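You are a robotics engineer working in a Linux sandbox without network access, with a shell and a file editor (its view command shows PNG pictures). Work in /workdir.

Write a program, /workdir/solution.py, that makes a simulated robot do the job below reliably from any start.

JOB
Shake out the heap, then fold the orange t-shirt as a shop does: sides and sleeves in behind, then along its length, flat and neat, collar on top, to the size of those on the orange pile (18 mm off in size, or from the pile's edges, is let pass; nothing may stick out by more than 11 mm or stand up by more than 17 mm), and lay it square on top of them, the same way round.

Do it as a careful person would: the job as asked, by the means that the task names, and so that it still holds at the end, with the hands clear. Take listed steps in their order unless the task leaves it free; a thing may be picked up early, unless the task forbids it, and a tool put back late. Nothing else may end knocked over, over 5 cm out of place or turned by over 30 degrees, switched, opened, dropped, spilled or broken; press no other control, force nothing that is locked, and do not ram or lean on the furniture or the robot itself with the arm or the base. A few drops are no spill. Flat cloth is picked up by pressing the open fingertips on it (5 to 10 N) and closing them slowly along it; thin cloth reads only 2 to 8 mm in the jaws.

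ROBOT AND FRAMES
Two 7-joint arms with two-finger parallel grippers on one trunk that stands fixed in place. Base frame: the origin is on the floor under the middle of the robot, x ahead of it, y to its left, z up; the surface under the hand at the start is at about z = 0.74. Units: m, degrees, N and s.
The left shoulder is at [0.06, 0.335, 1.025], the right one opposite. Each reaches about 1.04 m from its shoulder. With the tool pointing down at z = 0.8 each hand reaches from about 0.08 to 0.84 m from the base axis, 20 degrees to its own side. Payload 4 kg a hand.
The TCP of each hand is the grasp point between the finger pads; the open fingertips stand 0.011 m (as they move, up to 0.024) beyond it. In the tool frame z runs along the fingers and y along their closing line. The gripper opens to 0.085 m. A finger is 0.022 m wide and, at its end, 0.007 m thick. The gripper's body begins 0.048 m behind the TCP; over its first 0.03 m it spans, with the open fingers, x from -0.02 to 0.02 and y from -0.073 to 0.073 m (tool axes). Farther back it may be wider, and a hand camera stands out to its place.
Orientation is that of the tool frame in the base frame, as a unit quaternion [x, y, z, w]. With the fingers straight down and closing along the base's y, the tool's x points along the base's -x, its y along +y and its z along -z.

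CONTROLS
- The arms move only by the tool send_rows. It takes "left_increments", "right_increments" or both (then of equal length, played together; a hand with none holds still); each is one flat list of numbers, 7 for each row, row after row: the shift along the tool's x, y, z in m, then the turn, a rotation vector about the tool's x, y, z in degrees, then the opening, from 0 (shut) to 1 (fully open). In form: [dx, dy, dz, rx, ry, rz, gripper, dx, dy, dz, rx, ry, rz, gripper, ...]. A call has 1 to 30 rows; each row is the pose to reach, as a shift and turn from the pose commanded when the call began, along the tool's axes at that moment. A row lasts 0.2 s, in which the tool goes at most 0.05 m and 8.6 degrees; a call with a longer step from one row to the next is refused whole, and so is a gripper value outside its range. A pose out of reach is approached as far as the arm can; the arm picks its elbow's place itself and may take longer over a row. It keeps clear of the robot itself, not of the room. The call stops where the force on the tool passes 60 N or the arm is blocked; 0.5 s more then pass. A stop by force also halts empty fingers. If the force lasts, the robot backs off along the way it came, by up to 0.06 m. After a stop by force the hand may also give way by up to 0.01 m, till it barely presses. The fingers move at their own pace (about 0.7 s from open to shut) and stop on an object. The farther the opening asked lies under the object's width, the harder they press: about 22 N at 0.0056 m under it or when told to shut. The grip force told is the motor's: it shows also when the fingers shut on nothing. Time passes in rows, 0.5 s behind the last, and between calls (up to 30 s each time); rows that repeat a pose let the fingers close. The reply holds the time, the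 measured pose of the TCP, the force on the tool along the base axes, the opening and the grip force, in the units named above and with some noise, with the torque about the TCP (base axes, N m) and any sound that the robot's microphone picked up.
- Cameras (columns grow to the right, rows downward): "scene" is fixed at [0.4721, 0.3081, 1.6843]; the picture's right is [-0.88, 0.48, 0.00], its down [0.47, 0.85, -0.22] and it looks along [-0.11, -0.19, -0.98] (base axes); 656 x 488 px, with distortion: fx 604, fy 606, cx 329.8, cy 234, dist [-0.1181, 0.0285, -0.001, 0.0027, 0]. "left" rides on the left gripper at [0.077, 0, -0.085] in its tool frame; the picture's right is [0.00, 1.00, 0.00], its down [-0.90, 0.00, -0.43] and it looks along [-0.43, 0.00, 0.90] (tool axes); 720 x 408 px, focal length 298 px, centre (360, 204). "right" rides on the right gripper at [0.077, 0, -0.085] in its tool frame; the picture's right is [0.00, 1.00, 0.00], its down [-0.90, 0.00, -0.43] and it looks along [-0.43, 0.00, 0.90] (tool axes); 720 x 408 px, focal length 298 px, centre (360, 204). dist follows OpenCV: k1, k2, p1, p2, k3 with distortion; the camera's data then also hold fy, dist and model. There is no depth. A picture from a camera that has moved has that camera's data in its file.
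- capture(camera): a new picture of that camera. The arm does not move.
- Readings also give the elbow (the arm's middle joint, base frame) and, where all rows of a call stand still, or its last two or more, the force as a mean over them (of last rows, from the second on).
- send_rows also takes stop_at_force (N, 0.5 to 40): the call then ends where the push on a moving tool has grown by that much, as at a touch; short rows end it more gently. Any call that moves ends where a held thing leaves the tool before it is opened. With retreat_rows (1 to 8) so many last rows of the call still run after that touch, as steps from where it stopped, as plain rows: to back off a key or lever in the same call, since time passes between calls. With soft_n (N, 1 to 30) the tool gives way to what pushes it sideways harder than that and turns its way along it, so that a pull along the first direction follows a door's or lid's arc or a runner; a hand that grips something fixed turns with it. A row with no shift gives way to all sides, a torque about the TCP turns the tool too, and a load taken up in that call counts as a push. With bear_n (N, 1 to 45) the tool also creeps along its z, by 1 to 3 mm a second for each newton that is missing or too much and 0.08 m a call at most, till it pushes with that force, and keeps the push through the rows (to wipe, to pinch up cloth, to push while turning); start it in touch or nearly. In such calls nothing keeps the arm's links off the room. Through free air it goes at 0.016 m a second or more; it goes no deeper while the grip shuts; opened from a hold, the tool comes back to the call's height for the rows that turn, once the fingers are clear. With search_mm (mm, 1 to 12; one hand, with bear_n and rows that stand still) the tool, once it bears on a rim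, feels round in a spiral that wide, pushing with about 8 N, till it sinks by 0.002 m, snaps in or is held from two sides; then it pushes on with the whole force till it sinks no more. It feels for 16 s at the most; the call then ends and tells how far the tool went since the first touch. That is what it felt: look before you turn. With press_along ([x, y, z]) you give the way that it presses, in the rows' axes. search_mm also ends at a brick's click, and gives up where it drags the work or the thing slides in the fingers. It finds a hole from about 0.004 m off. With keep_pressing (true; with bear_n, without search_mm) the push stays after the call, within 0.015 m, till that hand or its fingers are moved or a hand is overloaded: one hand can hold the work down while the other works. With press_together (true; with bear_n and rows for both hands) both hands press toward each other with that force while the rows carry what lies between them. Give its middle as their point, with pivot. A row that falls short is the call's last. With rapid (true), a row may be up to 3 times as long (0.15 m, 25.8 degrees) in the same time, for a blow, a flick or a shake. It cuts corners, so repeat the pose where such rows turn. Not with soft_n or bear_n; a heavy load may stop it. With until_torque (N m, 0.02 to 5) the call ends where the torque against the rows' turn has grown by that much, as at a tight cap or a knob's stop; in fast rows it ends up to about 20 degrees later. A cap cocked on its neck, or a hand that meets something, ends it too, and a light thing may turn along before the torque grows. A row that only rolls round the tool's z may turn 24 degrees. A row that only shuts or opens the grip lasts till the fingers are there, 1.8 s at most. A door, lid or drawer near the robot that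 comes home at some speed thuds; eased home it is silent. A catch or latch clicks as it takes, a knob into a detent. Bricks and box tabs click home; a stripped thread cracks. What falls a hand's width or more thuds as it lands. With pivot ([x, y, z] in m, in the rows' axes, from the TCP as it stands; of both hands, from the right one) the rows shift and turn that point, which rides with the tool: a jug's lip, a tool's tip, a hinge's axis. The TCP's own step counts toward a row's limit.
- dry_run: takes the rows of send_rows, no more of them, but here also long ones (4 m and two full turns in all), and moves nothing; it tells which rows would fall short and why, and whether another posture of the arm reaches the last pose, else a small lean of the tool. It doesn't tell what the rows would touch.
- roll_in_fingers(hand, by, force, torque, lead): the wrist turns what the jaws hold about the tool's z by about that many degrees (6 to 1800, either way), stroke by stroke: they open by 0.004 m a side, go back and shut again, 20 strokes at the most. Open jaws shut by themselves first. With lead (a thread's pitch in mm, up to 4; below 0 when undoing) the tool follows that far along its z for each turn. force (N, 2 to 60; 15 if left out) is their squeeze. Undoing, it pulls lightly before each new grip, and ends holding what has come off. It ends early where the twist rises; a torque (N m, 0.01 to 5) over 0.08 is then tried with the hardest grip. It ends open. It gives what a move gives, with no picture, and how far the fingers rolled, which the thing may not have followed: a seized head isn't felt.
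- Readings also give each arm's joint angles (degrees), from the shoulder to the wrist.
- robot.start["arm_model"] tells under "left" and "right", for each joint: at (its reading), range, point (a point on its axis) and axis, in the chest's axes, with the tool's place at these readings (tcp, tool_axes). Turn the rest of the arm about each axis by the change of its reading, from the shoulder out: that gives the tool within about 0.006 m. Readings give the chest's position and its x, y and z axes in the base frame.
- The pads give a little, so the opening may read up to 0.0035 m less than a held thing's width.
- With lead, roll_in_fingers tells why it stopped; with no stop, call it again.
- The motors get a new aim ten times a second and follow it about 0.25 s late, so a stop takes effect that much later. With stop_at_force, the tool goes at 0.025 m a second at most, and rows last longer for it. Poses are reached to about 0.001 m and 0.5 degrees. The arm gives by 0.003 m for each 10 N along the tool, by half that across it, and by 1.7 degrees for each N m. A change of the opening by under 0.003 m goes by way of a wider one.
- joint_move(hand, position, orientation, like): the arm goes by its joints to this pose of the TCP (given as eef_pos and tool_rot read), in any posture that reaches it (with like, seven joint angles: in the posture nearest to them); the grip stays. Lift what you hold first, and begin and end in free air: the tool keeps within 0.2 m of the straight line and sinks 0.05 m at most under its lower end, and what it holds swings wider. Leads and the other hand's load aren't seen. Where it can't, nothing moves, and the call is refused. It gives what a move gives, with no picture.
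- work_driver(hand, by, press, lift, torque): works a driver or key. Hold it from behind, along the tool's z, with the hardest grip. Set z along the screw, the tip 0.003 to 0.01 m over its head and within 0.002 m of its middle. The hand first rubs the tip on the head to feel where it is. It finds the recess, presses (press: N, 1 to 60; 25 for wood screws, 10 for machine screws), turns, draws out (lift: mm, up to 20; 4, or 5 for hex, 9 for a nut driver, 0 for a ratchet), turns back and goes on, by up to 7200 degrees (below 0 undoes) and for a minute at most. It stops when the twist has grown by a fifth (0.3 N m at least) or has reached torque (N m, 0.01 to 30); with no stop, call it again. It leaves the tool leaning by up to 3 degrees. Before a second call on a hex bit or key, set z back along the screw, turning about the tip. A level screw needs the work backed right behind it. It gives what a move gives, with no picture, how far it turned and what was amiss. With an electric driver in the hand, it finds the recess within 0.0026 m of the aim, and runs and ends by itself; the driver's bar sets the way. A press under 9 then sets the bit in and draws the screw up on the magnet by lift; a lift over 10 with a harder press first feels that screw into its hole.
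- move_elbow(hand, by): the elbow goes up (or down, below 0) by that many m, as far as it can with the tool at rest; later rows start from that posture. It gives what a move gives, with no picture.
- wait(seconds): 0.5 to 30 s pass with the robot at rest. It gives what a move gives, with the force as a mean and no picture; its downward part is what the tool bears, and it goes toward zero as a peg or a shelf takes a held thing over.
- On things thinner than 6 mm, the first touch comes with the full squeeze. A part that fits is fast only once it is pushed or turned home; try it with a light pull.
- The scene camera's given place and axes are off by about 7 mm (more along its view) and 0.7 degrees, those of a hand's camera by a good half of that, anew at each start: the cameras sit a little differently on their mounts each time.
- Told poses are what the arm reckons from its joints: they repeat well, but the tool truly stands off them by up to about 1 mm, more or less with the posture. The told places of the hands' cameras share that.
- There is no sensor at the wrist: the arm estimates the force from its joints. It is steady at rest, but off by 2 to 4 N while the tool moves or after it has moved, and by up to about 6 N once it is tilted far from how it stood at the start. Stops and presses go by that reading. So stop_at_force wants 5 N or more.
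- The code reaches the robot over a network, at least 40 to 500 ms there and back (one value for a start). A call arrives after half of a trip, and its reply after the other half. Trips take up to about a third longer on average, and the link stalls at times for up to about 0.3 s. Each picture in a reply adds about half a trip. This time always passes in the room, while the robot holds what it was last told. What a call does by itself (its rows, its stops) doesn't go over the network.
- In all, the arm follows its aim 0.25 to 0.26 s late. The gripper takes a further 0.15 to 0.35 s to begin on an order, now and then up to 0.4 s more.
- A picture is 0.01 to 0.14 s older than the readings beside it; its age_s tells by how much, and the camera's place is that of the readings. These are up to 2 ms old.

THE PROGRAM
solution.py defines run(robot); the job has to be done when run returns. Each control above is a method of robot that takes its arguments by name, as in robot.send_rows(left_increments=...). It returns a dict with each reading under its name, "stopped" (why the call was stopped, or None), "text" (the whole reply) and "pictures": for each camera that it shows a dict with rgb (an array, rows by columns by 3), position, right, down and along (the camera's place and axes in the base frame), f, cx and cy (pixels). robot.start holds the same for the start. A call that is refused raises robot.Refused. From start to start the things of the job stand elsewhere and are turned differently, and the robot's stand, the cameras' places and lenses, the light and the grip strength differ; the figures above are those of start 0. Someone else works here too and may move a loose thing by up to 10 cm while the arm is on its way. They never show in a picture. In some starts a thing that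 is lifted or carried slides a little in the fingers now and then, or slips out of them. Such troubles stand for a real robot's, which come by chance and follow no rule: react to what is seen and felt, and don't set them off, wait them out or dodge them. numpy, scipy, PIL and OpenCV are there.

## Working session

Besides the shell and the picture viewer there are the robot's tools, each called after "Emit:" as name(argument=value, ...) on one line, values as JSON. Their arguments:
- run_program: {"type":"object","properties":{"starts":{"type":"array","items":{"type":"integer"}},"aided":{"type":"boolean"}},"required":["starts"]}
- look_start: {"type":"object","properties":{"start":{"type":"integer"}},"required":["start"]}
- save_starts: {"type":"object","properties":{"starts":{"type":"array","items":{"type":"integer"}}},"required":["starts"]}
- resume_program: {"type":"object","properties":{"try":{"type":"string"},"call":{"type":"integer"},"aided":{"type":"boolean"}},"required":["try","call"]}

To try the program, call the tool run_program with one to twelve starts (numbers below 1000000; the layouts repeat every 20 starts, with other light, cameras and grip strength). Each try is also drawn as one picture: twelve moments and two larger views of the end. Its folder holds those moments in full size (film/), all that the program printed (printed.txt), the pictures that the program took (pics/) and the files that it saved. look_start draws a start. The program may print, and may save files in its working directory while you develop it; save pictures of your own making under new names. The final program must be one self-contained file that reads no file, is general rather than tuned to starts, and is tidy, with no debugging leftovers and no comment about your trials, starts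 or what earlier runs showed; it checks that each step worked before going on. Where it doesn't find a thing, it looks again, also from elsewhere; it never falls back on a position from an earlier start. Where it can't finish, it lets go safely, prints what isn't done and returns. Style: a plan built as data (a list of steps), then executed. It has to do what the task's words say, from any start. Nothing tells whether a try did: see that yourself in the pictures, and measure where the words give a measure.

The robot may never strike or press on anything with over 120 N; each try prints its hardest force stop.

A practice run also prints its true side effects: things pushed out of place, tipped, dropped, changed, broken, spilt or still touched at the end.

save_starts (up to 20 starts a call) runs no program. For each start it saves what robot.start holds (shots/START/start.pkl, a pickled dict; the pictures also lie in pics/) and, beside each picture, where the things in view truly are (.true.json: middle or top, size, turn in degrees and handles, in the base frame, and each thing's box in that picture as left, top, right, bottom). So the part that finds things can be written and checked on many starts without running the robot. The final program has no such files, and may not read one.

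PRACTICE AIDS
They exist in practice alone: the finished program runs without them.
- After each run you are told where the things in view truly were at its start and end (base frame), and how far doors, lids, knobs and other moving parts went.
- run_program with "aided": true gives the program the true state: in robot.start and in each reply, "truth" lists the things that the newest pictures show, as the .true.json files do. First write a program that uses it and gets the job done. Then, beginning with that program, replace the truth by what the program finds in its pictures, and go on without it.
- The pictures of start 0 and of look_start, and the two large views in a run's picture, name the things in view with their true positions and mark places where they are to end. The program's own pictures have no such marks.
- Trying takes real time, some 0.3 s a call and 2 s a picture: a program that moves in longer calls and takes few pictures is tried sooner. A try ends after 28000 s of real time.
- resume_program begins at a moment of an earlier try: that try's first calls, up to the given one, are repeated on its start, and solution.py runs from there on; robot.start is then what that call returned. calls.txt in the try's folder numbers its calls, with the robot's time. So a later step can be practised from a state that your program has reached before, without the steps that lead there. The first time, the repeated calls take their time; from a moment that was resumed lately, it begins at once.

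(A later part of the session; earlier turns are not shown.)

```bash
cd /workdir/dev; ls; cat b.sh; wc -l core/*.py; cat core/a_arms.py
```

```text
b.sh
both.sh
core
core_v1
e1.py
e10.py
e11.py
e12.py
e13.py
e2.py
e3.py
e4.py
e5.py
e6.py
e7.py
e8.py
e9.py
hm.py
kin.py
lib0.py
lib1.py
lib2.py
m1.py
m2.py
m3.py
m4.py
m5.py
m6.py
m7.py
m8.py
mix.py
mk.sh
mock.py
mont.py
pk.py
pv.py
raw.py
seq.py
show.py
smoke.py
sq.py
st.py
t6.py
t7.py
t8.py
t9.py
tr.py
v.py
vis.py
x1.py
x10.py
x11.py
x12.py
x13.py
x2.py
x3.py
x4.py
x5.py
x6.py
x7.py
x8.py
x9.py
#!/bin/bash
# b.sh exp.py : core + dev hooks + experiment -> solution.py
cd /workdir/dev; cat core/[a-c]_*.py core/dbg.py "$@" > /workdir/solution.py; python3 -m py_compile /workdir/solution.py && echo ok; date
  231 core/a_arms.py
  208 core/b_eye.py
  161 core/c_1cloth.py
  476 core/c_2job.py
   92 core/dbg.py
 1168 total
"""Shake out a heaped t-shirt, fold it as a shop does and lay it square on the pile."""
from contextlib import suppress
from dataclasses import dataclass, replace
from functools import cached_property
from typing import Callable

import cv2
import numpy as np
from scipy import ndimage
from scipy.optimize import least_squares
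from scipy.spatial.transform import Rotation
from scipy.stats import theilslopes

HANDS = ("left", "right")
SHOULDER = {"left": np.array([0.06, 0.335, 1.025]), "right": np.array([0.06, -0.335, 1.025])}
UPPER_ARM, FOREARM, WRIST_TO_TIP = 0.421, 0.314, 0.332
NEAREST = 0.28
TCP_TO_TIP = 0.022
TIP_TO_CAMERA = np.array([0.077, 0.0, -0.107])
HALF_JAW = 0.0425
GIVE_PER_NEWTON = 0.0003
TABLE = 0.74
UP = np.array([0.0, 0.0, 1.0])
UPRIGHT = Rotation.identity()


class Trouble(Exception):
    """A step did not work."""


def vec(*values):
    return np.array(values, float)


def unit(v):
    return np.asarray(v, float) / (np.linalg.norm(v) + 1e-12)


def left_of(v):
    return vec(-v[1], v[0])


def heading(degrees):
    return vec(np.cos(np.radians(degrees)), np.sin(np.radians(degrees)))


def bearing(v):
    return np.degrees(np.arctan2(v[1], v[0]))


def above(xy, height):
    return vec(xy[0], xy[1], TABLE + height)


def flat(xy):
    return vec(xy[0], xy[1], 0.0)


def pointing(way, degrees):
    """The lean that swings the fingertips from straight down toward `way`."""
    return Rotation.from_rotvec(np.radians(degrees) * np.cross(unit(flat(way)), UP))


# ---------------------------------------------------------------- the arms

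@dataclass
class Pose:
    """The shut fingertips' place; the tool's turn about the vertical, its lean and its opening."""
    tip: np.ndarray
    yaw: float
    lean: Rotation
    grip: float

    @property
    def rot(self):
        return self.lean * Rotation.from_euler("z", self.yaw, degrees=True) * Rotation.from_quat([0, 1, 0, 0])

    @property
    def tcp(self):
        return self.tip - TCP_TO_TIP * self.rot.apply(UP)

    def toward(self, other, part):
        lean = self.lean * Rotation.from_rotvec(part * (self.lean.inv() * other.lean).as_rotvec())
        return Pose(self.tip + part * (other.tip - self.tip), self.yaw + part * (other.yaw - self.yaw),
                    lean, self.grip + part * (other.grip - self.grip))


def highest_elbow(wrist):
    """Where the elbow is at its highest; both it and the wrist are reckoned from the shoulder."""
    reach, out = np.linalg.norm(wrist), unit(wrist)
    along = (UPPER_ARM ** 2 - FOREARM ** 2 + reach ** 2) / (2 * reach)
    return along * out + np.sqrt(max(0.0, UPPER_ARM ** 2 - along ** 2)) * unit(UP - out * out[2])


def stretch(hand, tip, axis):
    """How far the wrist is from the shoulder, and how far it is bent with the elbow up."""
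    wrist = tip - WRIST_TO_TIP * axis - SHOULDER[hand]
    return np.linalg.norm(wrist), np.degrees(np.arccos(np.clip(unit(wrist - highest_elbow(wrist)) @ axis, -1, 1)))


def least_lean(hand, tip, start=UPRIGHT, way=None, farthest=0.7):
    """The least further lean, outward or toward `way`, with which the arm reaches `tip` at ease."""
    out = (tip - SHOULDER[hand])[:2]
    way = out if way is None else way * np.sign(way @ out)
    sense = -1 if stretch(hand, tip, start.apply(-UP))[0] < NEAREST else 1
    for degrees in range(0, 75 * sense, sense):
        lean = pointing(way, degrees) * start
        reach, bend = stretch(hand, tip, lean.apply(-UP))
        if NEAREST <= reach <= farthest and bend <= 105:
            return lean
    raise Trouble(f"the {hand} hand cannot reach {np.round(tip, 2)}")


def level_lean(hand, tip, yaw, wish):
    """The lean that keeps both fingertips at the same height, as near as may be to `wish` (a way times degrees)."""
    return least_lean(hand, tip, pointing(heading(yaw), heading(yaw) @ wish), way=heading(yaw), farthest=0.685)


def nearest_yaw(closing, near):
    """The yaw nearest to `near` at which the jaws close along `closing`."""
    return (bearing(closing) - near) % 180 + near - 90


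class Arms:
    """Moves the hands through legs. A leg gives, for each hand, the fields of Pose that change."""

    def __init__(self, robot):
        self.robot = robot
        self.reply = robot.start
        self.pose = {}
        self.pushed_in = dict.fromkeys(HANDS, 0.0)
        for hand in HANDS:
            width = self.width(hand)
            self.measure(hand, -90.0, min(1.0, width / (2 * HALF_JAW)) if width > 0.015 else 0.0)

    def measure(self, hand, near_yaw, grip):
        rot = Rotation.from_quat(self.reply[hand + "_tool_rot"])
        axis = rot.apply(UP)
        lean = pointing(axis[:2], np.degrees(np.arccos(np.clip(-axis[2], -1, 1))))
        yaw = (bearing((lean.inv() * rot).apply([-1, 0, 0])) - near_yaw + 180) % 360 + near_yaw - 180
        self.pose[hand] = Pose(np.array(self.reply[hand + "_eef_pos"]) + TCP_TO_TIP * axis, yaw, lean, grip)

    def tip(self, hand):
        return self.pose[hand].tip.copy()

    def width(self, hand):
        return self.reply[hand + "_gripper_width"]

    def holds(self, hand):
        return self.pose[hand].grip == 0 and self.width(hand) > 0.0007

    def check_hold(self, hands):
        for hand in hands:
            if not self.holds(hand):
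                raise Trouble(f"the {hand} hand has no cloth in it")

    def rows(self, legs, step, turn):
        """Cuts the legs into rows, each a Pose for every hand that moves."""
        now = {hand: self.pose[hand] for hand in HANDS if any(hand in leg for leg in legs)}
        rows = []
        for leg in legs:
            goal, count = {}, leg.get("rows", 1)
            for hand, pose in now.items():
                change = dict(leg.get(hand, {}))
                if "tip" in change and "lean" not in change:
                    change["lean"] = least_lean(hand, change["tip"])
                goal[hand] = replace(pose, **change)
                swing = np.degrees((pose.lean.inv() * goal[hand].lean).magnitude())
                angle = np.hypot(abs(goal[hand].yaw - pose.yaw), swing) + 0.3 * min(swing, abs(goal[hand].yaw - pose.yaw))
                way = np.linalg.norm(goal[hand].tip - pose.tip) + TCP_TO_TIP * np.radians(swing)
                count = max(count, int(np.ceil(way / leg.get("step", step))), int(np.ceil(angle / turn)))
            rows += [{hand: now[hand].toward(goal[hand], k / count) for hand in now} for k in range(1, count + 1)]
            now = goal
        return rows

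    def send(self, rows, **options):
        """One call of send_rows. Tells whether the hands came to its last row."""
        increments = {}
        for hand in rows[0]:
            rot = self.pose[hand].rot
            origin, back = self.pose[hand].tcp + self.pushed_in[hand] * rot.apply(UP), rot.inv()
            increments[hand + "_increments"] = [
                float(value) for row in rows for value in
                (*back.apply(row[hand].tcp - origin), *(back * row[hand].rot).as_rotvec(degrees=True), row[hand].grip)]
        self.reply = self.robot.send_rows(**increments, **options)
        arrived = not self.reply["stopped"]
        for hand, goal in rows[-1].items():
            self.measure(hand, (self.pose[hand].yaw + goal.yaw) / 2, goal.grip)
            self.pushed_in[hand] = GIVE_PER_NEWTON * options.get("bear_n", 0.0)
            arrived = arrived and np.linalg.norm(self.tip(hand) - goal.tip) < 0.015
        return arrived

    def move(self, *legs, step=0.048, turn=8.2, **options):
        """Plays the legs. After a stop in mid-air with the cloth still in hand it goes on, twice at most."""
        rows, stops = self.rows(legs, step, turn), 0
        while rows:
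            part, rows = rows[:30], rows[30:]
            held = [hand for hand in part[0] if self.holds(hand) and all(row[hand].grip == 0 for row in part)]
            arrived = self.send(part, **options)
            self.check_hold(held)
            if not arrived:
                stops += 1
                low = min(self.tip(hand)[2] for hand in part[0]) < TABLE + 0.15
                if stops > 2 or low or not held or not self.reply["stopped"]:
                    raise Trouble(f"a move fell short ({self.reply['stopped'] or 'out of reach'})")
                gaps = [sum(np.linalg.norm(row[hand].tip - self.tip(hand)) for hand in row) for row in part]
                rest = part[int(np.argmin(gaps)):] + rows
                rows = self.rows([{hand: vars(pose) for hand, pose in rest[0].items()}], step / 2, turn) + rest[1:]

    def ease(self, hands=HANDS):
        """Turns back a wrist that has flipped over, and raises an elbow that has drifted out to the side."""
        for hand in hands:
            joints = np.array(self.reply[hand + "_joint angles"])
            if joints[5] < -30 and self.tip(hand)[2] > TABLE + 0.2:
                like = [*joints[:4], joints[4] % 360 - 180, -joints[5], joints[6] % 360 - 180]
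                with suppress(self.robot.Refused):
                    self.reply = self.robot.joint_move(hand=hand, position=list(self.reply[hand + "_eef_pos"]),
                                                       orientation=list(self.reply[hand + "_tool_rot"]), like=list(map(float, like)))
            pose, elbow = self.pose[hand], self.reply[hand + "_elbow"] - SHOULDER[hand]
            top = highest_elbow(pose.tip - WRIST_TO_TIP * pose.rot.apply(UP) - SHOULDER[hand])
            if np.linalg.norm(top - elbow) > 0.06 and top[2] > elbow[2] + 0.003:
                with suppress(self.robot.Refused):
                    self.reply = self.robot.move_elbow(hand=hand, by=float(top[2] - elbow[2] + 0.01))

    def camera_at(self, hand, xy, height, yaw=-90.0, tipped=14):
        """The change that puts the hand's camera over `xy`, with the open fingers out of its way."""
        lean = start = pointing(heading(yaw + 180), tipped)
        for _ in range(3):
            tip = above(xy, height) - Pose(None, yaw, lean, 1.0).rot.apply(TIP_TO_CAMERA)
            lean = least_lean(hand, tip, start)
        return dict(tip=tip, yaw=yaw, lean=lean, grip=1.0)
```

```bash
cd /workdir/dev; cat core/b_eye.py
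```

```text
# ---------------------------------------------------------------- seeing

CELL = 0.002
GRID = np.stack(np.meshgrid(np.arange(0.08, 1.0, CELL), np.arange(-0.4, 0.78, CELL), indexing="ij"), -1)
OPEN_FINGER = np.array([(180, 230), (280, 230), (280, 310), (240, 408), (0, 408), (0, 300), (110, 290)])
MOUNT_SCATTER = np.array([0.004, 0.004, 0.006, 0.007, 0.007, 0.007])
SHEET_HEIGHT = 0.004


class Photo:
    """A hand camera's picture. Its tones are log red/green, green/blue and brightness against the bare table."""

    def __init__(self, picture):
        self.camera = picture
        light = np.log(cv2.GaussianBlur(picture["rgb"].astype(np.float32), (0, 0), 0.7) + 4)
        tone = np.dstack([light[..., 0] - light[..., 1], light[..., 1] - light[..., 2], light[..., 0]])
        near_fingers = np.zeros(tone.shape[:2], np.uint8)
        for finger in OPEN_FINGER, OPEN_FINGER * [-1, 1] + [tone.shape[1], 0]:
            cv2.fillPoly(near_fingers, [finger.astype(np.int32)], 1)
        plain = tone[(near_fingers == 0) & (tone[..., 0] + tone[..., 1] < 0.6)]
        self.tone = tone - np.median(plain[plain[:, 2] >= np.median(plain[:, 2])], axis=0)
        fingers = (near_fingers > 0) & (self.tone[..., 2] < -0.8) & ~is_orange(self.tone)
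        self.free = ~ndimage.binary_dilation(ndimage.binary_opening(fingers), iterations=5)

    @cached_property
    def weave(self):
        """The fine grain of the picture, at even contrast."""
        light = np.log(self.camera["rgb"].astype(np.float32).sum(axis=2) + 8)
        grain = cv2.GaussianBlur(light, (0, 0), 0.7) - cv2.GaussianBlur(light, (0, 0), 3)
        return grain / np.sqrt(cv2.GaussianBlur(grain ** 2, (0, 0), 3) + 1e-5)

    def pixels(self, points, mount):
        """The rows and columns of points of the base frame. `mount` is how far the camera sits shifted and turned."""
        camera = self.camera
        axes = np.array([camera["right"], camera["down"], camera["along"]])
        local = ((points - camera["position"]) @ axes.T - mount[:3]) @ Rotation.from_rotvec(mount[3:]).as_matrix()
        scale = camera["f"] / np.maximum(local[..., 2], 1e-3)
        return camera["cy"] - 0.5 + scale * local[..., 1], camera["cx"] - 0.5 + scale * local[..., 0]


def is_orange(tone):
    return (tone[..., 0] > 0.24) & (tone[..., 1] > 0.25) & (tone[..., 2] > -1.7)


def widened(mask, by):
    return ndimage.distance_transform_edt(~mask) * CELL <= by if mask.any() else mask


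def fit_line(points):
    """Slope and offset of the line that most of the points follow."""
    if len(points) < 8:
        raise Trouble("an edge of the shirt is not where it should be")
    return np.array(theilslopes(points[:, 1], points[:, 0], method="joint")[:2])


@dataclass
class Frame:
    """A place on the table, with a direction along it; across is to its left."""
    origin: np.ndarray
    along: np.ndarray

    @property
    def across(self):
        return left_of(self.along)

    def world(self, along, across):
        return self.origin + along * self.along + across * self.across

    def local(self, xy):
        return (xy - self.origin) @ np.array([self.along, self.across]).T


class TopView:
    """Hand camera pictures laid onto a level plane, as maps over GRID."""

    def __init__(self, height):
        self.points = np.dstack([GRID, np.full(GRID.shape[:2], TABLE + height)])
        self.tone = np.zeros(self.points.shape, np.float32)
        self.seen = np.zeros(GRID.shape[:2], bool)

    def add(self, photo, mount):
        row, column = (np.clip(v, -9, 9999).astype(np.float32) for v in photo.pixels(self.points, mount))
        new = (cv2.remap(photo.free.astype(np.uint8), column, row, cv2.INTER_NEAREST) > 0) & ~self.seen
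        self.tone[new] = cv2.remap(photo.tone, column, row, cv2.INTER_LINEAR, borderMode=cv2.BORDER_REPLICATE)[new]
        self.seen |= new

    def patches(self, within=True):
        """The separate pieces of orange cloth, the largest first."""
        orange = ndimage.binary_closing(ndimage.binary_opening(is_orange(self.tone) & within), iterations=2)
        labels, count = ndimage.label(ndimage.binary_fill_holes(orange))
        sizes = np.bincount(labels.ravel(), minlength=count + 1)[1:] * CELL ** 2
        return [Patch(self, labels == k + 1) for k in np.argsort(-sizes) if sizes[k] > 0.003]

    def border(self, axis, start, end, strip):
        """The first straight edge that crosses `strip` of the other axis, going from `start` toward `end`."""
        ticks, others = (GRID[:, 0, 0], GRID[0, :, 1])[::1 - 2 * axis]
        tone, seen = (np.swapaxes(a, 0, axis)[:, (others > strip[0]) & (others < strip[1])] for a in (self.tone, self.seen))
        steps = np.abs(tone[4:] - tone[:-4]).sum(axis=2) * (seen[4:] & seen[:-4])
        strength, ticks = np.median(steps, axis=1), ticks[2:-2]
        found = ticks[(strength > 0.15) & ((ticks - start) * (ticks - end) < 0)]
        return found[np.argmin(abs(found - start))] + np.sign(end - start) * 2 * CELL if len(found) else end


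class Patch:
    """One piece of cloth as seen from above."""

    def __init__(self, view, mask):
        self.view, self.mask = view, mask
        self.points = GRID[mask]
        self.area = len(self.points) * CELL ** 2
        contour = max(cv2.findContours(mask.astype(np.uint8), cv2.RETR_EXTERNAL, cv2.CHAIN_APPROX_NONE)[0], key=len)
        self.outline = GRID[contour[:, 0, 1], contour[:, 0, 0]]
        self.out_of_sight = GRID[ndimage.binary_dilation(mask, iterations=3) & ~view.seen]
        tone = view.tone[mask]
        self.lettering = self.points[(tone[:, 0] < 0.3) & (tone[:, 1] < 0.1) & (tone[:, 2] < -0.7)]

    def tip(self, way):
        return self.outline[np.argmax(self.outline @ way)]

    def ends(self):
        """The two points that lie farthest apart, the right one first."""
        way = max((heading(degrees) for degrees in range(0, 180, 3)), key=lambda v: np.ptp(self.outline @ v))
        return self.tip(-way), self.tip(way)

    def outward(self, tip):
        return unit(tip - self.points[np.linalg.norm(self.points - tip, axis=1) < 0.05].mean(axis=0))

    def edge(self, frame, way, low, high):
        """The outermost points toward `way` (along, across in the frame), over a stretch of the other axis."""
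        axis = int(abs(way[1]))
        local = frame.local(self.points)
        slices = (local[abs(local[:, 1 - axis] - at) < 1.5 * CELL] for at in np.arange(low, high, 2 * CELL))
        points = [part[np.argmax(part @ way)] for part in slices if len(part)]
        if not points:
            raise Trouble("an edge of the shirt is not where it should be")
        return np.array(points)

    def box(self, way):
        """The frame at the middle of the smallest box round it, along the side nearest to `way`, and its size."""
        angle = cv2.minAreaRect(self.outline.astype(np.float32) * 1000)[2]
        frame = Frame(vec(0, 0), max((heading(angle + 90 * k) for k in range(4)), key=lambda v: v @ way))
        local = frame.local(self.outline)
        return Frame(frame.world(*(local.min(axis=0) + local.max(axis=0)) / 2), frame.along), np.ptp(local, axis=0) + CELL

    def rectangle(self, way):
        """The frame at the middle of the rectangle that its edges follow, along `way`, and its size."""
        frame, size = self.box(way)
        for _ in range(2):
            ends = [fit_line(self.edge(frame, vec(end, 0), -0.4 * size[1], 0.4 * size[1])[:, ::-1]) for end in (-1, 1)]
            sides = [fit_line(self.edge(frame, vec(0, side), -0.4 * size[0], 0.4 * size[0])) for side in (-1, 1)]
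            slopes, offsets = np.transpose([ends, sides], (2, 0, 1))
            frame = Frame(frame.world(*offsets.mean(axis=1)), unit(frame.along + (slopes[1].sum() - slopes[0, 0]) / 3 * frame.across))
            size = np.diff(offsets)[:, 0] + CELL
        return frame, size

    def sticks_out(self, frame, size):
        return (abs(frame.local(self.outline)) - size / 2).max()

    def hem(self, way):
        """The frame at the middle of a straight hem at the end toward `way`, along the shirt, and the hem's width."""
        corners = [self.tip(way + side * left_of(way)) for side in (1, -1)]
        frame = Frame(np.mean(corners, axis=0), left_of(unit(corners[0] - corners[1])))
        width = np.linalg.norm(corners[0] - corners[1])
        if not 0.30 < width < 0.39:
            return None
        end = self.edge(frame, vec(-1, 0), -0.45 * width, 0.45 * width)
        sides = np.vstack([self.edge(frame, vec(0, side), 0.02, 0.17) for side in (1, -1)])
        if np.ptp(end[:, 0]) > 0.025 or np.abs(abs(sides[:, 1]) - width / 2).max() > 0.035:
            return None
        return frame, width


def fit_mount(photos, shirt):
    """How the camera sits on its mount: so that its pictures of the spread shirt's outline agree best."""
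    rim = GRID[widened(shirt.mask, 0.012) & widened(~shirt.mask, 0.012)]
    points = np.column_stack([rim, np.full(len(rim), TABLE + SHEET_HEIGHT)])
    maps = [cv2.GaussianBlur(np.clip(photo.tone[..., :2].sum(axis=2), 0.25, 0.75), (0, 0), 2.0) for photo in photos]
    weights = np.array([ndimage.map_coordinates(1.0 * ndimage.binary_erosion(photo.free, iterations=10),
                                                photo.pixels(points, np.zeros(6)), order=0) for photo in photos])

    def misfit(scaled):
        mount = (scaled - 1) * MOUNT_SCATTER
        seen = np.array([ndimage.map_coordinates(image, photo.pixels(points, mount), order=1, mode="nearest")
                         for photo, image in zip(photos, maps)])
        mean = (seen * weights).sum(axis=0) / np.maximum(weights.sum(axis=0), 1)
        return np.concatenate([((seen - mean) * weights).ravel(), 0.08 * (scaled - 1)])

    return (least_squares(misfit, np.ones(6), loss="soft_l1", f_scale=0.1, diff_step=0.01).x - 1) * MOUNT_SCATTER


def relief(photos, mount, patch, base):
    """The heights over `base` at which two pictures of a patch's weave agree, clear of its rim."""
    window = ndimage.find_objects(patch.mask.astype(int))[0]
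    inner = ~widened(~patch.mask, 0.008)[window]
    heights = np.arange(-0.006, 0.065, 0.001)
    aside = flat(left_of(unit(np.subtract(photos[0].camera["position"], photos[1].camera["position"]))))

    def misfit(height, slip):
        points = np.dstack([GRID[window], np.full(inner.shape, TABLE + base + height)])
        first, second = (ndimage.map_coordinates(photo.weave, photo.pixels(points + half * slip * aside, mount), order=1)
                         for photo, half in zip(photos, (-0.5, 0.5)))
        return ndimage.gaussian_filter(np.minimum((first - second) ** 2, 2.5), 0.0045 / CELL)

    trials = (np.array([misfit(height, slip) for height in heights]) for slip in np.linspace(-0.003, 0.003, 9))
    misfits = min(trials, key=lambda trial: trial.min(axis=0)[inner].mean())
    return ndimage.median_filter(heights[misfits.argmin(axis=0)], 5)[inner & (misfits.min(axis=0) < 0.45)]
```

```bash
cd /workdir/dev; cat core/c_1cloth.py
```

```text
# ---------------------------------------------------------------- handling cloth

FINGER_WIDTH = 0.022
NIP_OPENING = 0.45
NIP_HALF = NIP_OPENING * HALF_JAW
YAW_RANGE = {"left": (-290, -40), "right": (-250, 0)}


@dataclass
class Bite:
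    """A place on the cloth's edge and the way out there; how much to take; how far the jaws may be turned off it."""
    edge: np.ndarray
    outward: np.ndarray
    depth: float = 0.028
    play: float = 15.0
    lean: tuple = (0.0, 0.0)
    yaw: float = None
    height: float = 0.0


def touching(hand, spot, yaw, play, wish=(0.0, 0.0)):
    """The easiest pose within `play` of `yaw` in which both fingertips touch a level surface at `spot`."""
    choices = {}
    for turn in np.linspace(-play, play, 13):
        try:
            lean = level_lean(hand, spot, yaw + turn, wish)
        except Trouble:
            continue
        angle, axis = lean.magnitude(), lean.apply(-UP)
        if angle < 1.0 and YAW_RANGE[hand][0] <= yaw + turn <= YAW_RANGE[hand][1]:
            corner = min(1.0, 4 * angle) * FINGER_WIDTH / 2 * (np.cos(angle) * unit(flat(axis)) + np.sin(angle) * UP)
            choices[np.linalg.norm(np.degrees(angle) * unit(axis[:2]) - wish) + abs(turn) * (0.25 + 25 / play)] = Pose(spot + corner, yaw + turn, lean, NIP_OPENING)
    if not choices:
        raise Trouble(f"the {hand} hand cannot touch the table at {np.round(spot[:2], 2)}")
    return choices[min(choices)]


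def stand_off(hand, pose):
    """A pose over this one, drawn back if the hand leans: there the other arm is passed low."""
    tip = pose.tip + 0.06 * UP - 0.12 * flat(pose.lean.apply(-UP))
    return replace(pose, tip=tip, lean=least_lean(hand, tip, pose.lean))


class Hands(Arms):
    """Takes up, shakes and lets go of cloth."""

    def __init__(self, robot):
        super().__init__(robot)
        self.outer_finger = {}

    def holding(self):
        return [hand for hand in HANDS if self.holds(hand)]

    def span(self):
        return np.linalg.norm(self.tip("left") - self.tip("right"))

    def aim(self, hand, bite, tilt):
        """The pose of the open jaws on the table at a bite, and the way to the outer finger."""
        near = bite.yaw or np.clip(bearing(bite.edge - SHOULDER[hand][:2]) - 180, -200, -100)
        yaw = nearest_yaw(bite.outward, near)
        pose = touching(hand, above(bite.edge + (NIP_HALF - bite.depth) * bite.outward, bite.height), yaw, bite.play, bite.lean)
        outward = heading(bearing(bite.outward) + pose.yaw - yaw)
        return replace(pose, lean=pointing(-outward, tilt) * pose.lean), outward

    def come_down(self, poses, short):
        """Comes from above to `short` before the poses, along the fingers."""
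        self.ease(poses)
        poses = {hand: replace(pose, tip=pose.tip - short * pose.lean.apply(-UP)) for hand, pose in poses.items()}
        self.move({hand: vars(stand_off(hand, pose)) for hand, pose in poses.items()},
                  *({hand: vars(replace(pose, tip=pose.tip + up * UP)) for hand, pose in poses.items()} for up in (0.04, 0)))

    def nip(self, bites, force=7.0, tilt=0.0, start=0.012):
        """Presses the open fingertips on the cloth. The inner finger stays put while the outer one sweeps the edge to it."""
        poses, outward = {}, {}
        for hand, bite in bites.items():
            poses[hand], outward[hand] = self.aim(hand, bite, tilt)
            self.outer_finger[hand] = np.sign(poses[hand].rot.apply([0, 1, 0])[:2] @ outward[hand])
        self.come_down(poses, start)
        shut = {hand: dict(tip=self.tip(hand) - NIP_HALF * flat(outward[hand]), lean=self.pose[hand].lean, grip=0.0)
                for hand in bites}
        self.send(self.rows([{"rows": 4}, {"rows": 4, **shut}, {"rows": 2}], 0.04, 8), bear_n=force)
        self.check_hold(bites)

    def shifted(self, hand, by):
        tip = self.tip(hand) + by
        return dict(tip=tip, lean=least_lean(hand, tip, self.pose[hand].lean, farthest=0.71))

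    def shake(self, by=0.06, times=2):
        hands = self.holding()
        self.move(*({hand: self.shifted(hand, -drop * UP) for hand in hands} for drop in (by, 0) * times),
                  step=0.14, rapid=True)

    def release(self, hands, sweep=0.012):
        """Opens with the inner finger at rest, so that the outer one strokes the edge flat, and lifts."""
        outward = {hand: unit(flat(self.pose[hand].rot.apply([0, self.outer_finger[hand], 0]))) for hand in hands}
        away = {hand: (NIP_HALF + sweep) * outward[hand] for hand in hands}
        self.move({"rows": 4, **{hand: {**self.shifted(hand, NIP_HALF * outward[hand]), "grip": NIP_OPENING} for hand in hands}},
                  {"rows": 2, **{hand: self.shifted(hand, away[hand] + 0.003 * UP) for hand in hands}},
                  {hand: self.shifted(hand, away[hand] + 0.09 * UP) for hand in hands})

    def turn_over(self, ends, leans, rise=0.5, rows=12):
        """Carries the held edge over to `ends` as a page is turned. The hands turn so that the edge does not twist."""
        starts, goals = {hand: self.pose[hand] for hand in ends}, {}
        for hand, start in starts.items():
            skew = start.yaw - nearest_yaw(ends[hand] - start.tip, start.yaw)
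            goal = replace(start, yaw=start.yaw - 2 * skew, lean=least_lean(hand, ends[hand], leans[hand]))
            goals[hand] = replace(goal, tip=ends[hand] + FINGER_WIDTH / 2 * abs(goal.rot.apply([1, 0, 0])[2]) * UP)

        def leg(part):
            changes = {}
            for hand, start in starts.items():
                pose, way = start.toward(goals[hand], part), goals[hand].tip - start.tip
                tip = start.tip + way * (1 - np.cos(np.pi * part)) / 2 + rise * np.linalg.norm(way) * np.sin(np.pi * part) * UP
                changes[hand] = dict(tip=tip, yaw=pose.yaw, lean=least_lean(hand, tip, pose.lean))
            return changes

        self.move(*(leg(k / rows) for k in range(1, rows + 1)))

    def slide(self, poses, shifts, force=6.0):
        """Presses the fingertips on the cloth and slides it over the table, to each of `shifts` in turn."""
        self.come_down({hand: replace(pose, grip=0.3) for hand, pose in poses.items()}, 0.012)
        self.send(self.rows([{"rows": 10, **{hand: {} for hand in poses}}], 0.015, 8), bear_n=force)
        self.move(*({hand: self.shifted(hand, flat(by[hand]) - self.pushed_in[hand] * UP) for hand in poses} for by in shifts),
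                  step=0.02)
        self.move({hand: self.shifted(hand, 0.08 * UP) for hand in poses})

    def slip_off(self, way):
        """Opens, the lower fingers keeping their height, and nudges the freed edge toward `way` so that it falls flat."""
        hands = self.holding()
        clear = {hand: NIP_HALF * abs(self.pose[hand].rot.apply([0, 1, 0])[2]) * UP for hand in hands}
        self.move({"rows": 4, **{hand: {**self.shifted(hand, clear[hand]), "grip": NIP_OPENING} for hand in hands}},
                  {"rows": 3, **{hand: self.shifted(hand, clear[hand] + 0.03 * flat(way) + 0.008 * UP) for hand in hands}},
                  {hand: self.shifted(hand, 0.04 * flat(way) + 0.09 * UP) for hand in hands})

    def pull_taut(self, most):
        """Parts the hands until the cloth between them pulls, and gives the span with a little slack."""
        apart = unit(self.tip("left") - self.tip("right")) * max(0.0, most - self.span()) / 2
        self.send(self.rows([{"left": dict(tip=self.tip("left") + apart), "right": dict(tip=self.tip("right") - apart)}], 0.006, 8),
                  stop_at_force=6)
        self.check_hold(HANDS)
        return self.span() - 0.012


class Pair:
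    """Poses of two hands that hold the ends of one edge of the cloth and keep it from twisting."""

    def __init__(self, hands, span):
        self.span = span
        turn = bearing(hands.tip("left") - hands.tip("right")) - 90
        self.yaw = {hand: hands.pose[hand].yaw - turn for hand in HANDS}

    def at(self, frame, along, height, lean=UPRIGHT, level=False):
        leg = {}
        for hand, side in zip(HANDS, (1, -1)):
            yaw = np.clip(self.yaw[hand] + bearing(frame.along), *YAW_RANGE[hand])
            tip = above(frame.world(along, side * self.span / 2), height)
            pose = touching(hand, tip, yaw, 24) if level else Pose(tip, yaw, least_lean(hand, tip, lean), 0.0)
            leg[hand] = {**vars(pose), "grip": 0.0}
        return leg
```

```bash
cd /workdir/dev; sed -n 1,250p core/c_2job.py
```

```text
# ---------------------------------------------------------------- the job

AHEAD = vec(1, 0)
PILE_TOP = 0.04
PACKET_RIM = 0.012
GAP_TO_PILE = 0.045
PARK = {"left": dict(tip=above((0.45, 0.52), 0.3), yaw=-180.0, grip=NIP_OPENING),
        "right": dict(tip=above((0.47, -0.26), 0.25), yaw=-130.0, grip=NIP_OPENING)}


class Job:
    """The steps and their checks. A frame of the shirt starts at the hem and runs toward the collar."""

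    def __init__(self, robot):
        self.robot = robot
        self.hands = Hands(robot)
        self.mount = np.zeros(6)
        self.mount_known = False
        self.near_edge = self.left_border = None
        self.pile = self.pile_size = None
        self.lane = self.lane_width = None
        self.sighting = None
        self.pile_is_covered = False

    @property
    def shirt(self):
        if self.sighting is None:
            raise Trouble("the shirt is not in sight")
        return self.sighting

    # ---- looking

    def photo(self, xy, height, yaw):
        self.hands.ease()
        self.hands.move({"left": self.hands.camera_at("left", xy, height, yaw), "right": PARK["right"]})
        return Photo(self.robot.capture(camera="left")["pictures"]["left"])

    def find(self, choose, plane, viewpoints):
        """Looks from one viewpoint after the other until `choose` finds a patch that has been seen all round."""
        view, patch = TopView(plane), None
        for viewpoint in viewpoints:
            with suppress(Trouble):
                view.add(self.photo(*viewpoint), self.mount)
            patch = choose(view)
            if patch and len(patch.out_of_sight) < 12:
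                break
        if patch is None:
            raise Trouble("the cloth is not in sight")
        return patch

    def find_folded(self, plane):
        """The folded shirt that lies uppermost at the pile's place."""
        guess = self.pile.origin if self.pile else vec(0.44, -0.05)

        def folded(view):
            for patch in view.patches(GRID[..., 1] < 0.25):
                frame, size = patch.box(AHEAD)
                near = np.linalg.norm(frame.origin - guess) < (0.15 if self.pile else 0.25)
                if near and len(patch.lettering) > 100 and patch.area > 0.82 * size.prod() and 0.17 < min(size) and max(size) < 0.3:
                    return patch

        offsets = (0, 0.06), (0.12, 0.06), (-0.08, -0.04), (0.05, 0.15)
        return self.find(folded, plane, [(guess + offset, 0.44, -180) for offset in offsets])

    def find_pile(self):
        """The pile, and the free lane of table between it and whatever stands on the left."""
        patch = self.find_folded(PILE_TOP - 0.004)
        self.pile, self.pile_size = patch.box(patch.points.mean(axis=0) - patch.lettering.mean(axis=0))
        beside = GRID[np.all(abs(self.pile.local(GRID)) < self.pile_size / 2 + 0.015, axis=-1)]
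        right = max(beside[beside[:, 0] < max(self.near_edge + 0.25, self.pile.origin[0]), 1])
        self.lane = Frame(vec(self.near_edge, min((self.left_border + right) / 2, right + 0.28)), AHEAD)
        self.lane_width = 2 * (self.left_border - self.lane.origin[1])

    def find_shirt(self, near, plane, viewpoints):
        off_pile = np.any(abs(self.pile.local(GRID)) > self.pile_size / 2 + 0.018, axis=-1)

        def nearest(view):
            return max(view.patches(off_pile), default=None, key=lambda patch: np.sum(np.linalg.norm(patch.points - near, axis=1) < 0.25))

        self.sighting = self.find(nearest, plane, viewpoints)
        return self.sighting

    def look(self, near=None):
        """The shirt as it lies now."""
        near = self.lane.world(0.3, 0) if near is None else near
        offsets = (0, 0.06), (0, -0.1), (0.12, 0.16), (0.0, -0.22), (0.13, -0.3)
        return self.find_shirt(near, SHEET_HEIGHT, [(near + offset, 0.56, -90) for offset in offsets])

    def look_closely(self, near):
        """The folded shirt as it lies now."""
        return self.find_shirt(near, PACKET_RIM, [(near + offset, 0.42, -180) for offset in ((0, 0), (-0.08, 0.06), (0.03, -0.08))])

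    def stands_up(self, patch, base):
        """How far the highest part of a folded shirt is over the rest of it."""
        middle = patch.points.mean(axis=0)
        photos = [self.photo(middle + offset, base + 0.4, -180) for offset in ((-0.01, 0.09), (0.04, 0.01))]
        heights = relief(photos, self.mount, patch, base)
        return np.percentile(heights, 99.7) - np.median(heights)

    def survey(self):
        """Finds the table's near edge, whatever stands on the left, the pile and the heap."""
        view = TopView(0)
        view.add(self.photo((0.51, 0.5), 0.56, -90), self.mount)
        self.near_edge = view.border(0, 0.40, 0.2, (0.28, 0.58))
        self.left_border = view.border(1, 0.47, 0.68, (self.near_edge + 0.03, self.near_edge + 0.25))
        self.find_pile()
        self.look()

    def take_stock(self):
        """Lets go, and finds out how things lie after a step that went wrong."""
        self.sighting = None
        self.let_go()
        if self.pile:
            if not self.pile_is_covered:
                with suppress(Trouble):
                    self.find_pile()
            if self.look().area < 0.07:
                self.look_closely(self.shirt.points.mean(axis=0))

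    def calibrate(self):
        """Finds out, once, how the camera sits on the hand."""
        if not self.mount_known:
            viewpoints = (0.42, 0.05, 0.56, -90), (0.33, 0.0, 0.4, -180), (0.3, -0.05, 0.56, -270)
            photos = [self.photo(self.lane.world(along, across), height, yaw) for along, across, height, yaw in viewpoints]
            self.mount, self.mount_known = fit_mount(photos, self.shirt), True
            self.look()

    # ---- shaking out

    def tip_bite(self, tip):
        return Bite(tip, self.shirt.outward(tip), depth=0.034, play=90)

    def first_bite(self):
        """The shirt's right end; close by the pile, its left one; on the pile, its middle."""
        if self.sighting:
            outline = self.shirt.outline
            for tip in self.shirt.ends()[0], *outline[np.argsort(-outline[:, 1])]:
                if tip[1] > -0.08 and (abs(self.pile.local(tip)) - self.pile_size / 2).max() > 0.055:
                    return self.tip_bite(tip)
        if not self.pile_is_covered:
            raise Trouble("no end of the shirt is free")
        return Bite(self.pile.origin, self.pile.along, NIP_HALF, 30, yaw=-90, height=PILE_TOP + PACKET_RIM)

    def draw_out(self):
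        """Shakes the shirt out from the left hand and lays it down in a line, toward the left."""
        hands, lane = self.hands, self.lane
        hands.move({**PARK, "left": dict(tip=hands.tip("left") + (0.25 if self.pile_is_covered else 0.1) * UP)},
                   {"left": dict(tip=above(lane.world(0.4, -0.14), 0.58), yaw=-180.0)})
        self.pile_is_covered = False
        hands.shake(0.07)
        hands.move({"left": dict(tip=above(lane.world(0.44, -0.19), 0.49))},
                   {"left": dict(tip=above(lane.world(0.15, 0.2), 0.03))})
        hands.release(["left"])

    def lay_toward_robot(self):
        """Shakes the shirt out between both hands and lays it down with the held edge nearest."""
        hands, lane = self.hands, self.lane
        pair = Pair(hands, hands.span() - 0.005)
        hands.move({hand: dict(tip=hands.tip(hand) + 0.12 * UP) for hand in HANDS}, pair.at(lane, 0.36, 0.5))
        pair.span = min(hands.pull_taut(min(pair.span + 0.12, 0.58)), self.lane_width - 0.04)
        hands.move(pair.at(lane, 0.36, 0.5))
        hands.shake()
        hands.move(pair.at(lane, 0.53, 0.46), {"rows": 2}, pair.at(lane, 0.53, 0.42), pair.at(lane, 0.17, 0.06),
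                   pair.at(lane, 0.08, 0.012))
        hands.release(HANDS)

    def spread(self):
        """Hangs the shirt from its ends, then from what hung lowest, until it lands with a straight hem."""
        right, left = self.shirt.ends()
        for _ in range(3):
            self.hands.nip({"left": self.tip_bite(left), "right": self.tip_bite(right)})
            self.lay_toward_robot()
            shirt = self.look()
            if shirt.hem(AHEAD):
                return True
            left, right, lowest = (shirt.tip(way) for way in (vec(-0.5, 1), vec(-0.5, -1), AHEAD))
            if np.linalg.norm(lowest - left) < np.linalg.norm(lowest - right):
                left = lowest
            else:
                right = lowest
        return False

    def shake_out(self):
        """Ends with the shirt face down and its hem farthest. Each round swaps its left and right, which turns it over."""
        for _ in range(6):
            self.hands.nip({"left": self.first_bite()})
            self.draw_out()
            right, left = self.look().ends()
            if np.linalg.norm(left - right) > 0.47 and self.spread() and self.is_spread():
                return self.calibrate()

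    def corner_bite(self, frame, side, **how):
        """A bite across a side edge, at the end where the frame has its origin."""
        across = np.median(self.shirt.edge(frame, vec(0, side), 0.008, 0.03)[:, 1])
        inside = across - side * 0.02
        along = np.median(self.shirt.edge(frame, vec(-1, 0), inside - 0.015, inside + 0.015)[:, 0])
        return Bite(frame.world(along + 0.014, across), side * frame.across, **how)

    def lay_flat(self):
        """Hangs the shirt by its hem in front of the table and draws it up over the edge, which spreads the sleeves."""
        hands, lane = self.hands, self.lane
        hem = self.shirt.hem(AHEAD)[0]
        hands.nip({hand: self.corner_bite(hem, side, play=10) for hand, side in zip(HANDS, (-1, 1))}, force=10, tilt=8)
        pair, back = Pair(hands, hands.span() + 0.005), pointing(-AHEAD, 15)
        hands.move({hand: dict(tip=hands.tip(hand) + vec(-0.08, 0, 0.1)) for hand in HANDS},
                   pair.at(lane, 0.2, 0.33), pair.at(lane, 0.1, 0.53), pair.at(lane, -0.04, 0.53), {"rows": 5})
        end = max(0.53, 0.76 - lane.origin[0])
        hands.move(pair.at(lane, -0.08, 0.46), pair.at(lane, -0.08, 0.22, back), pair.at(lane, 0.05, 0.18, back),
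                   pair.at(lane, 0.16, 0.1), pair.at(lane, 0.27, 0.07),
                   pair.at(lane, end - 0.1, 0.04, level=True), pair.at(lane, end, 0.006, level=True))
        hands.release(HANDS)
        self.look()

    # ---- folding

    @property
    def half_width(self):
        return self.pile_size[1] / 2 + 0.001

    def spine(self, *sides):
        """The shirt's frame: midway between both side edges, or half a folded shirt inside the one given."""
        shirt, inside = self.shirt, self.half_width if len(sides) == 1 else 0.0
        frame = Frame(vec(shirt.tip(AHEAD)[0], shirt.points[:, 1].mean()), -AHEAD)
        for _ in range(3):
            lines = [fit_line(shirt.edge(frame, vec(0, side), 0.05, 0.25)) - vec(0, side * inside) for side in sides]
            slope, offset = np.mean(lines, axis=0)
            frame = Frame(frame.world(0, offset), unit(frame.along + slope * frame.across))
            frame.origin = frame.world(np.median(shirt.edge(frame, vec(-1, 0), -0.08, 0.08)[:, 0]), 0)
        return frame

    def length(self, frame):
        return frame.local(self.shirt.outline)[:, 0].max()

    def sleeve_bite(self, frame, side):
        outward = unit(side * frame.across + 0.3 * frame.along)
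        return Bite(self.shirt.tip(outward), outward, 0.03)

    def end_bites(self, frame, places, depth):
        """Bites at two places across the near end, where the frame has its origin, with the hands leaning apart."""
        bites = {}
        for hand, at, lean in zip(HANDS, sorted(places, reverse=True), (-27, 15)):
            along = np.median(self.shirt.edge(frame, vec(-1, 0), at - 0.01, at + 0.01)[:, 0])
            bites[hand] = Bite(frame.world(along, at), -frame.along, depth, 25, (0, lean), -90)
        return bites

    def fold(self, crease, bites, misses, leans=None, rise=0.5):
        """Folds over the line across `crease`, along which the flap points. Each hand misses its mirror image by so much."""
        hands = self.hands
```

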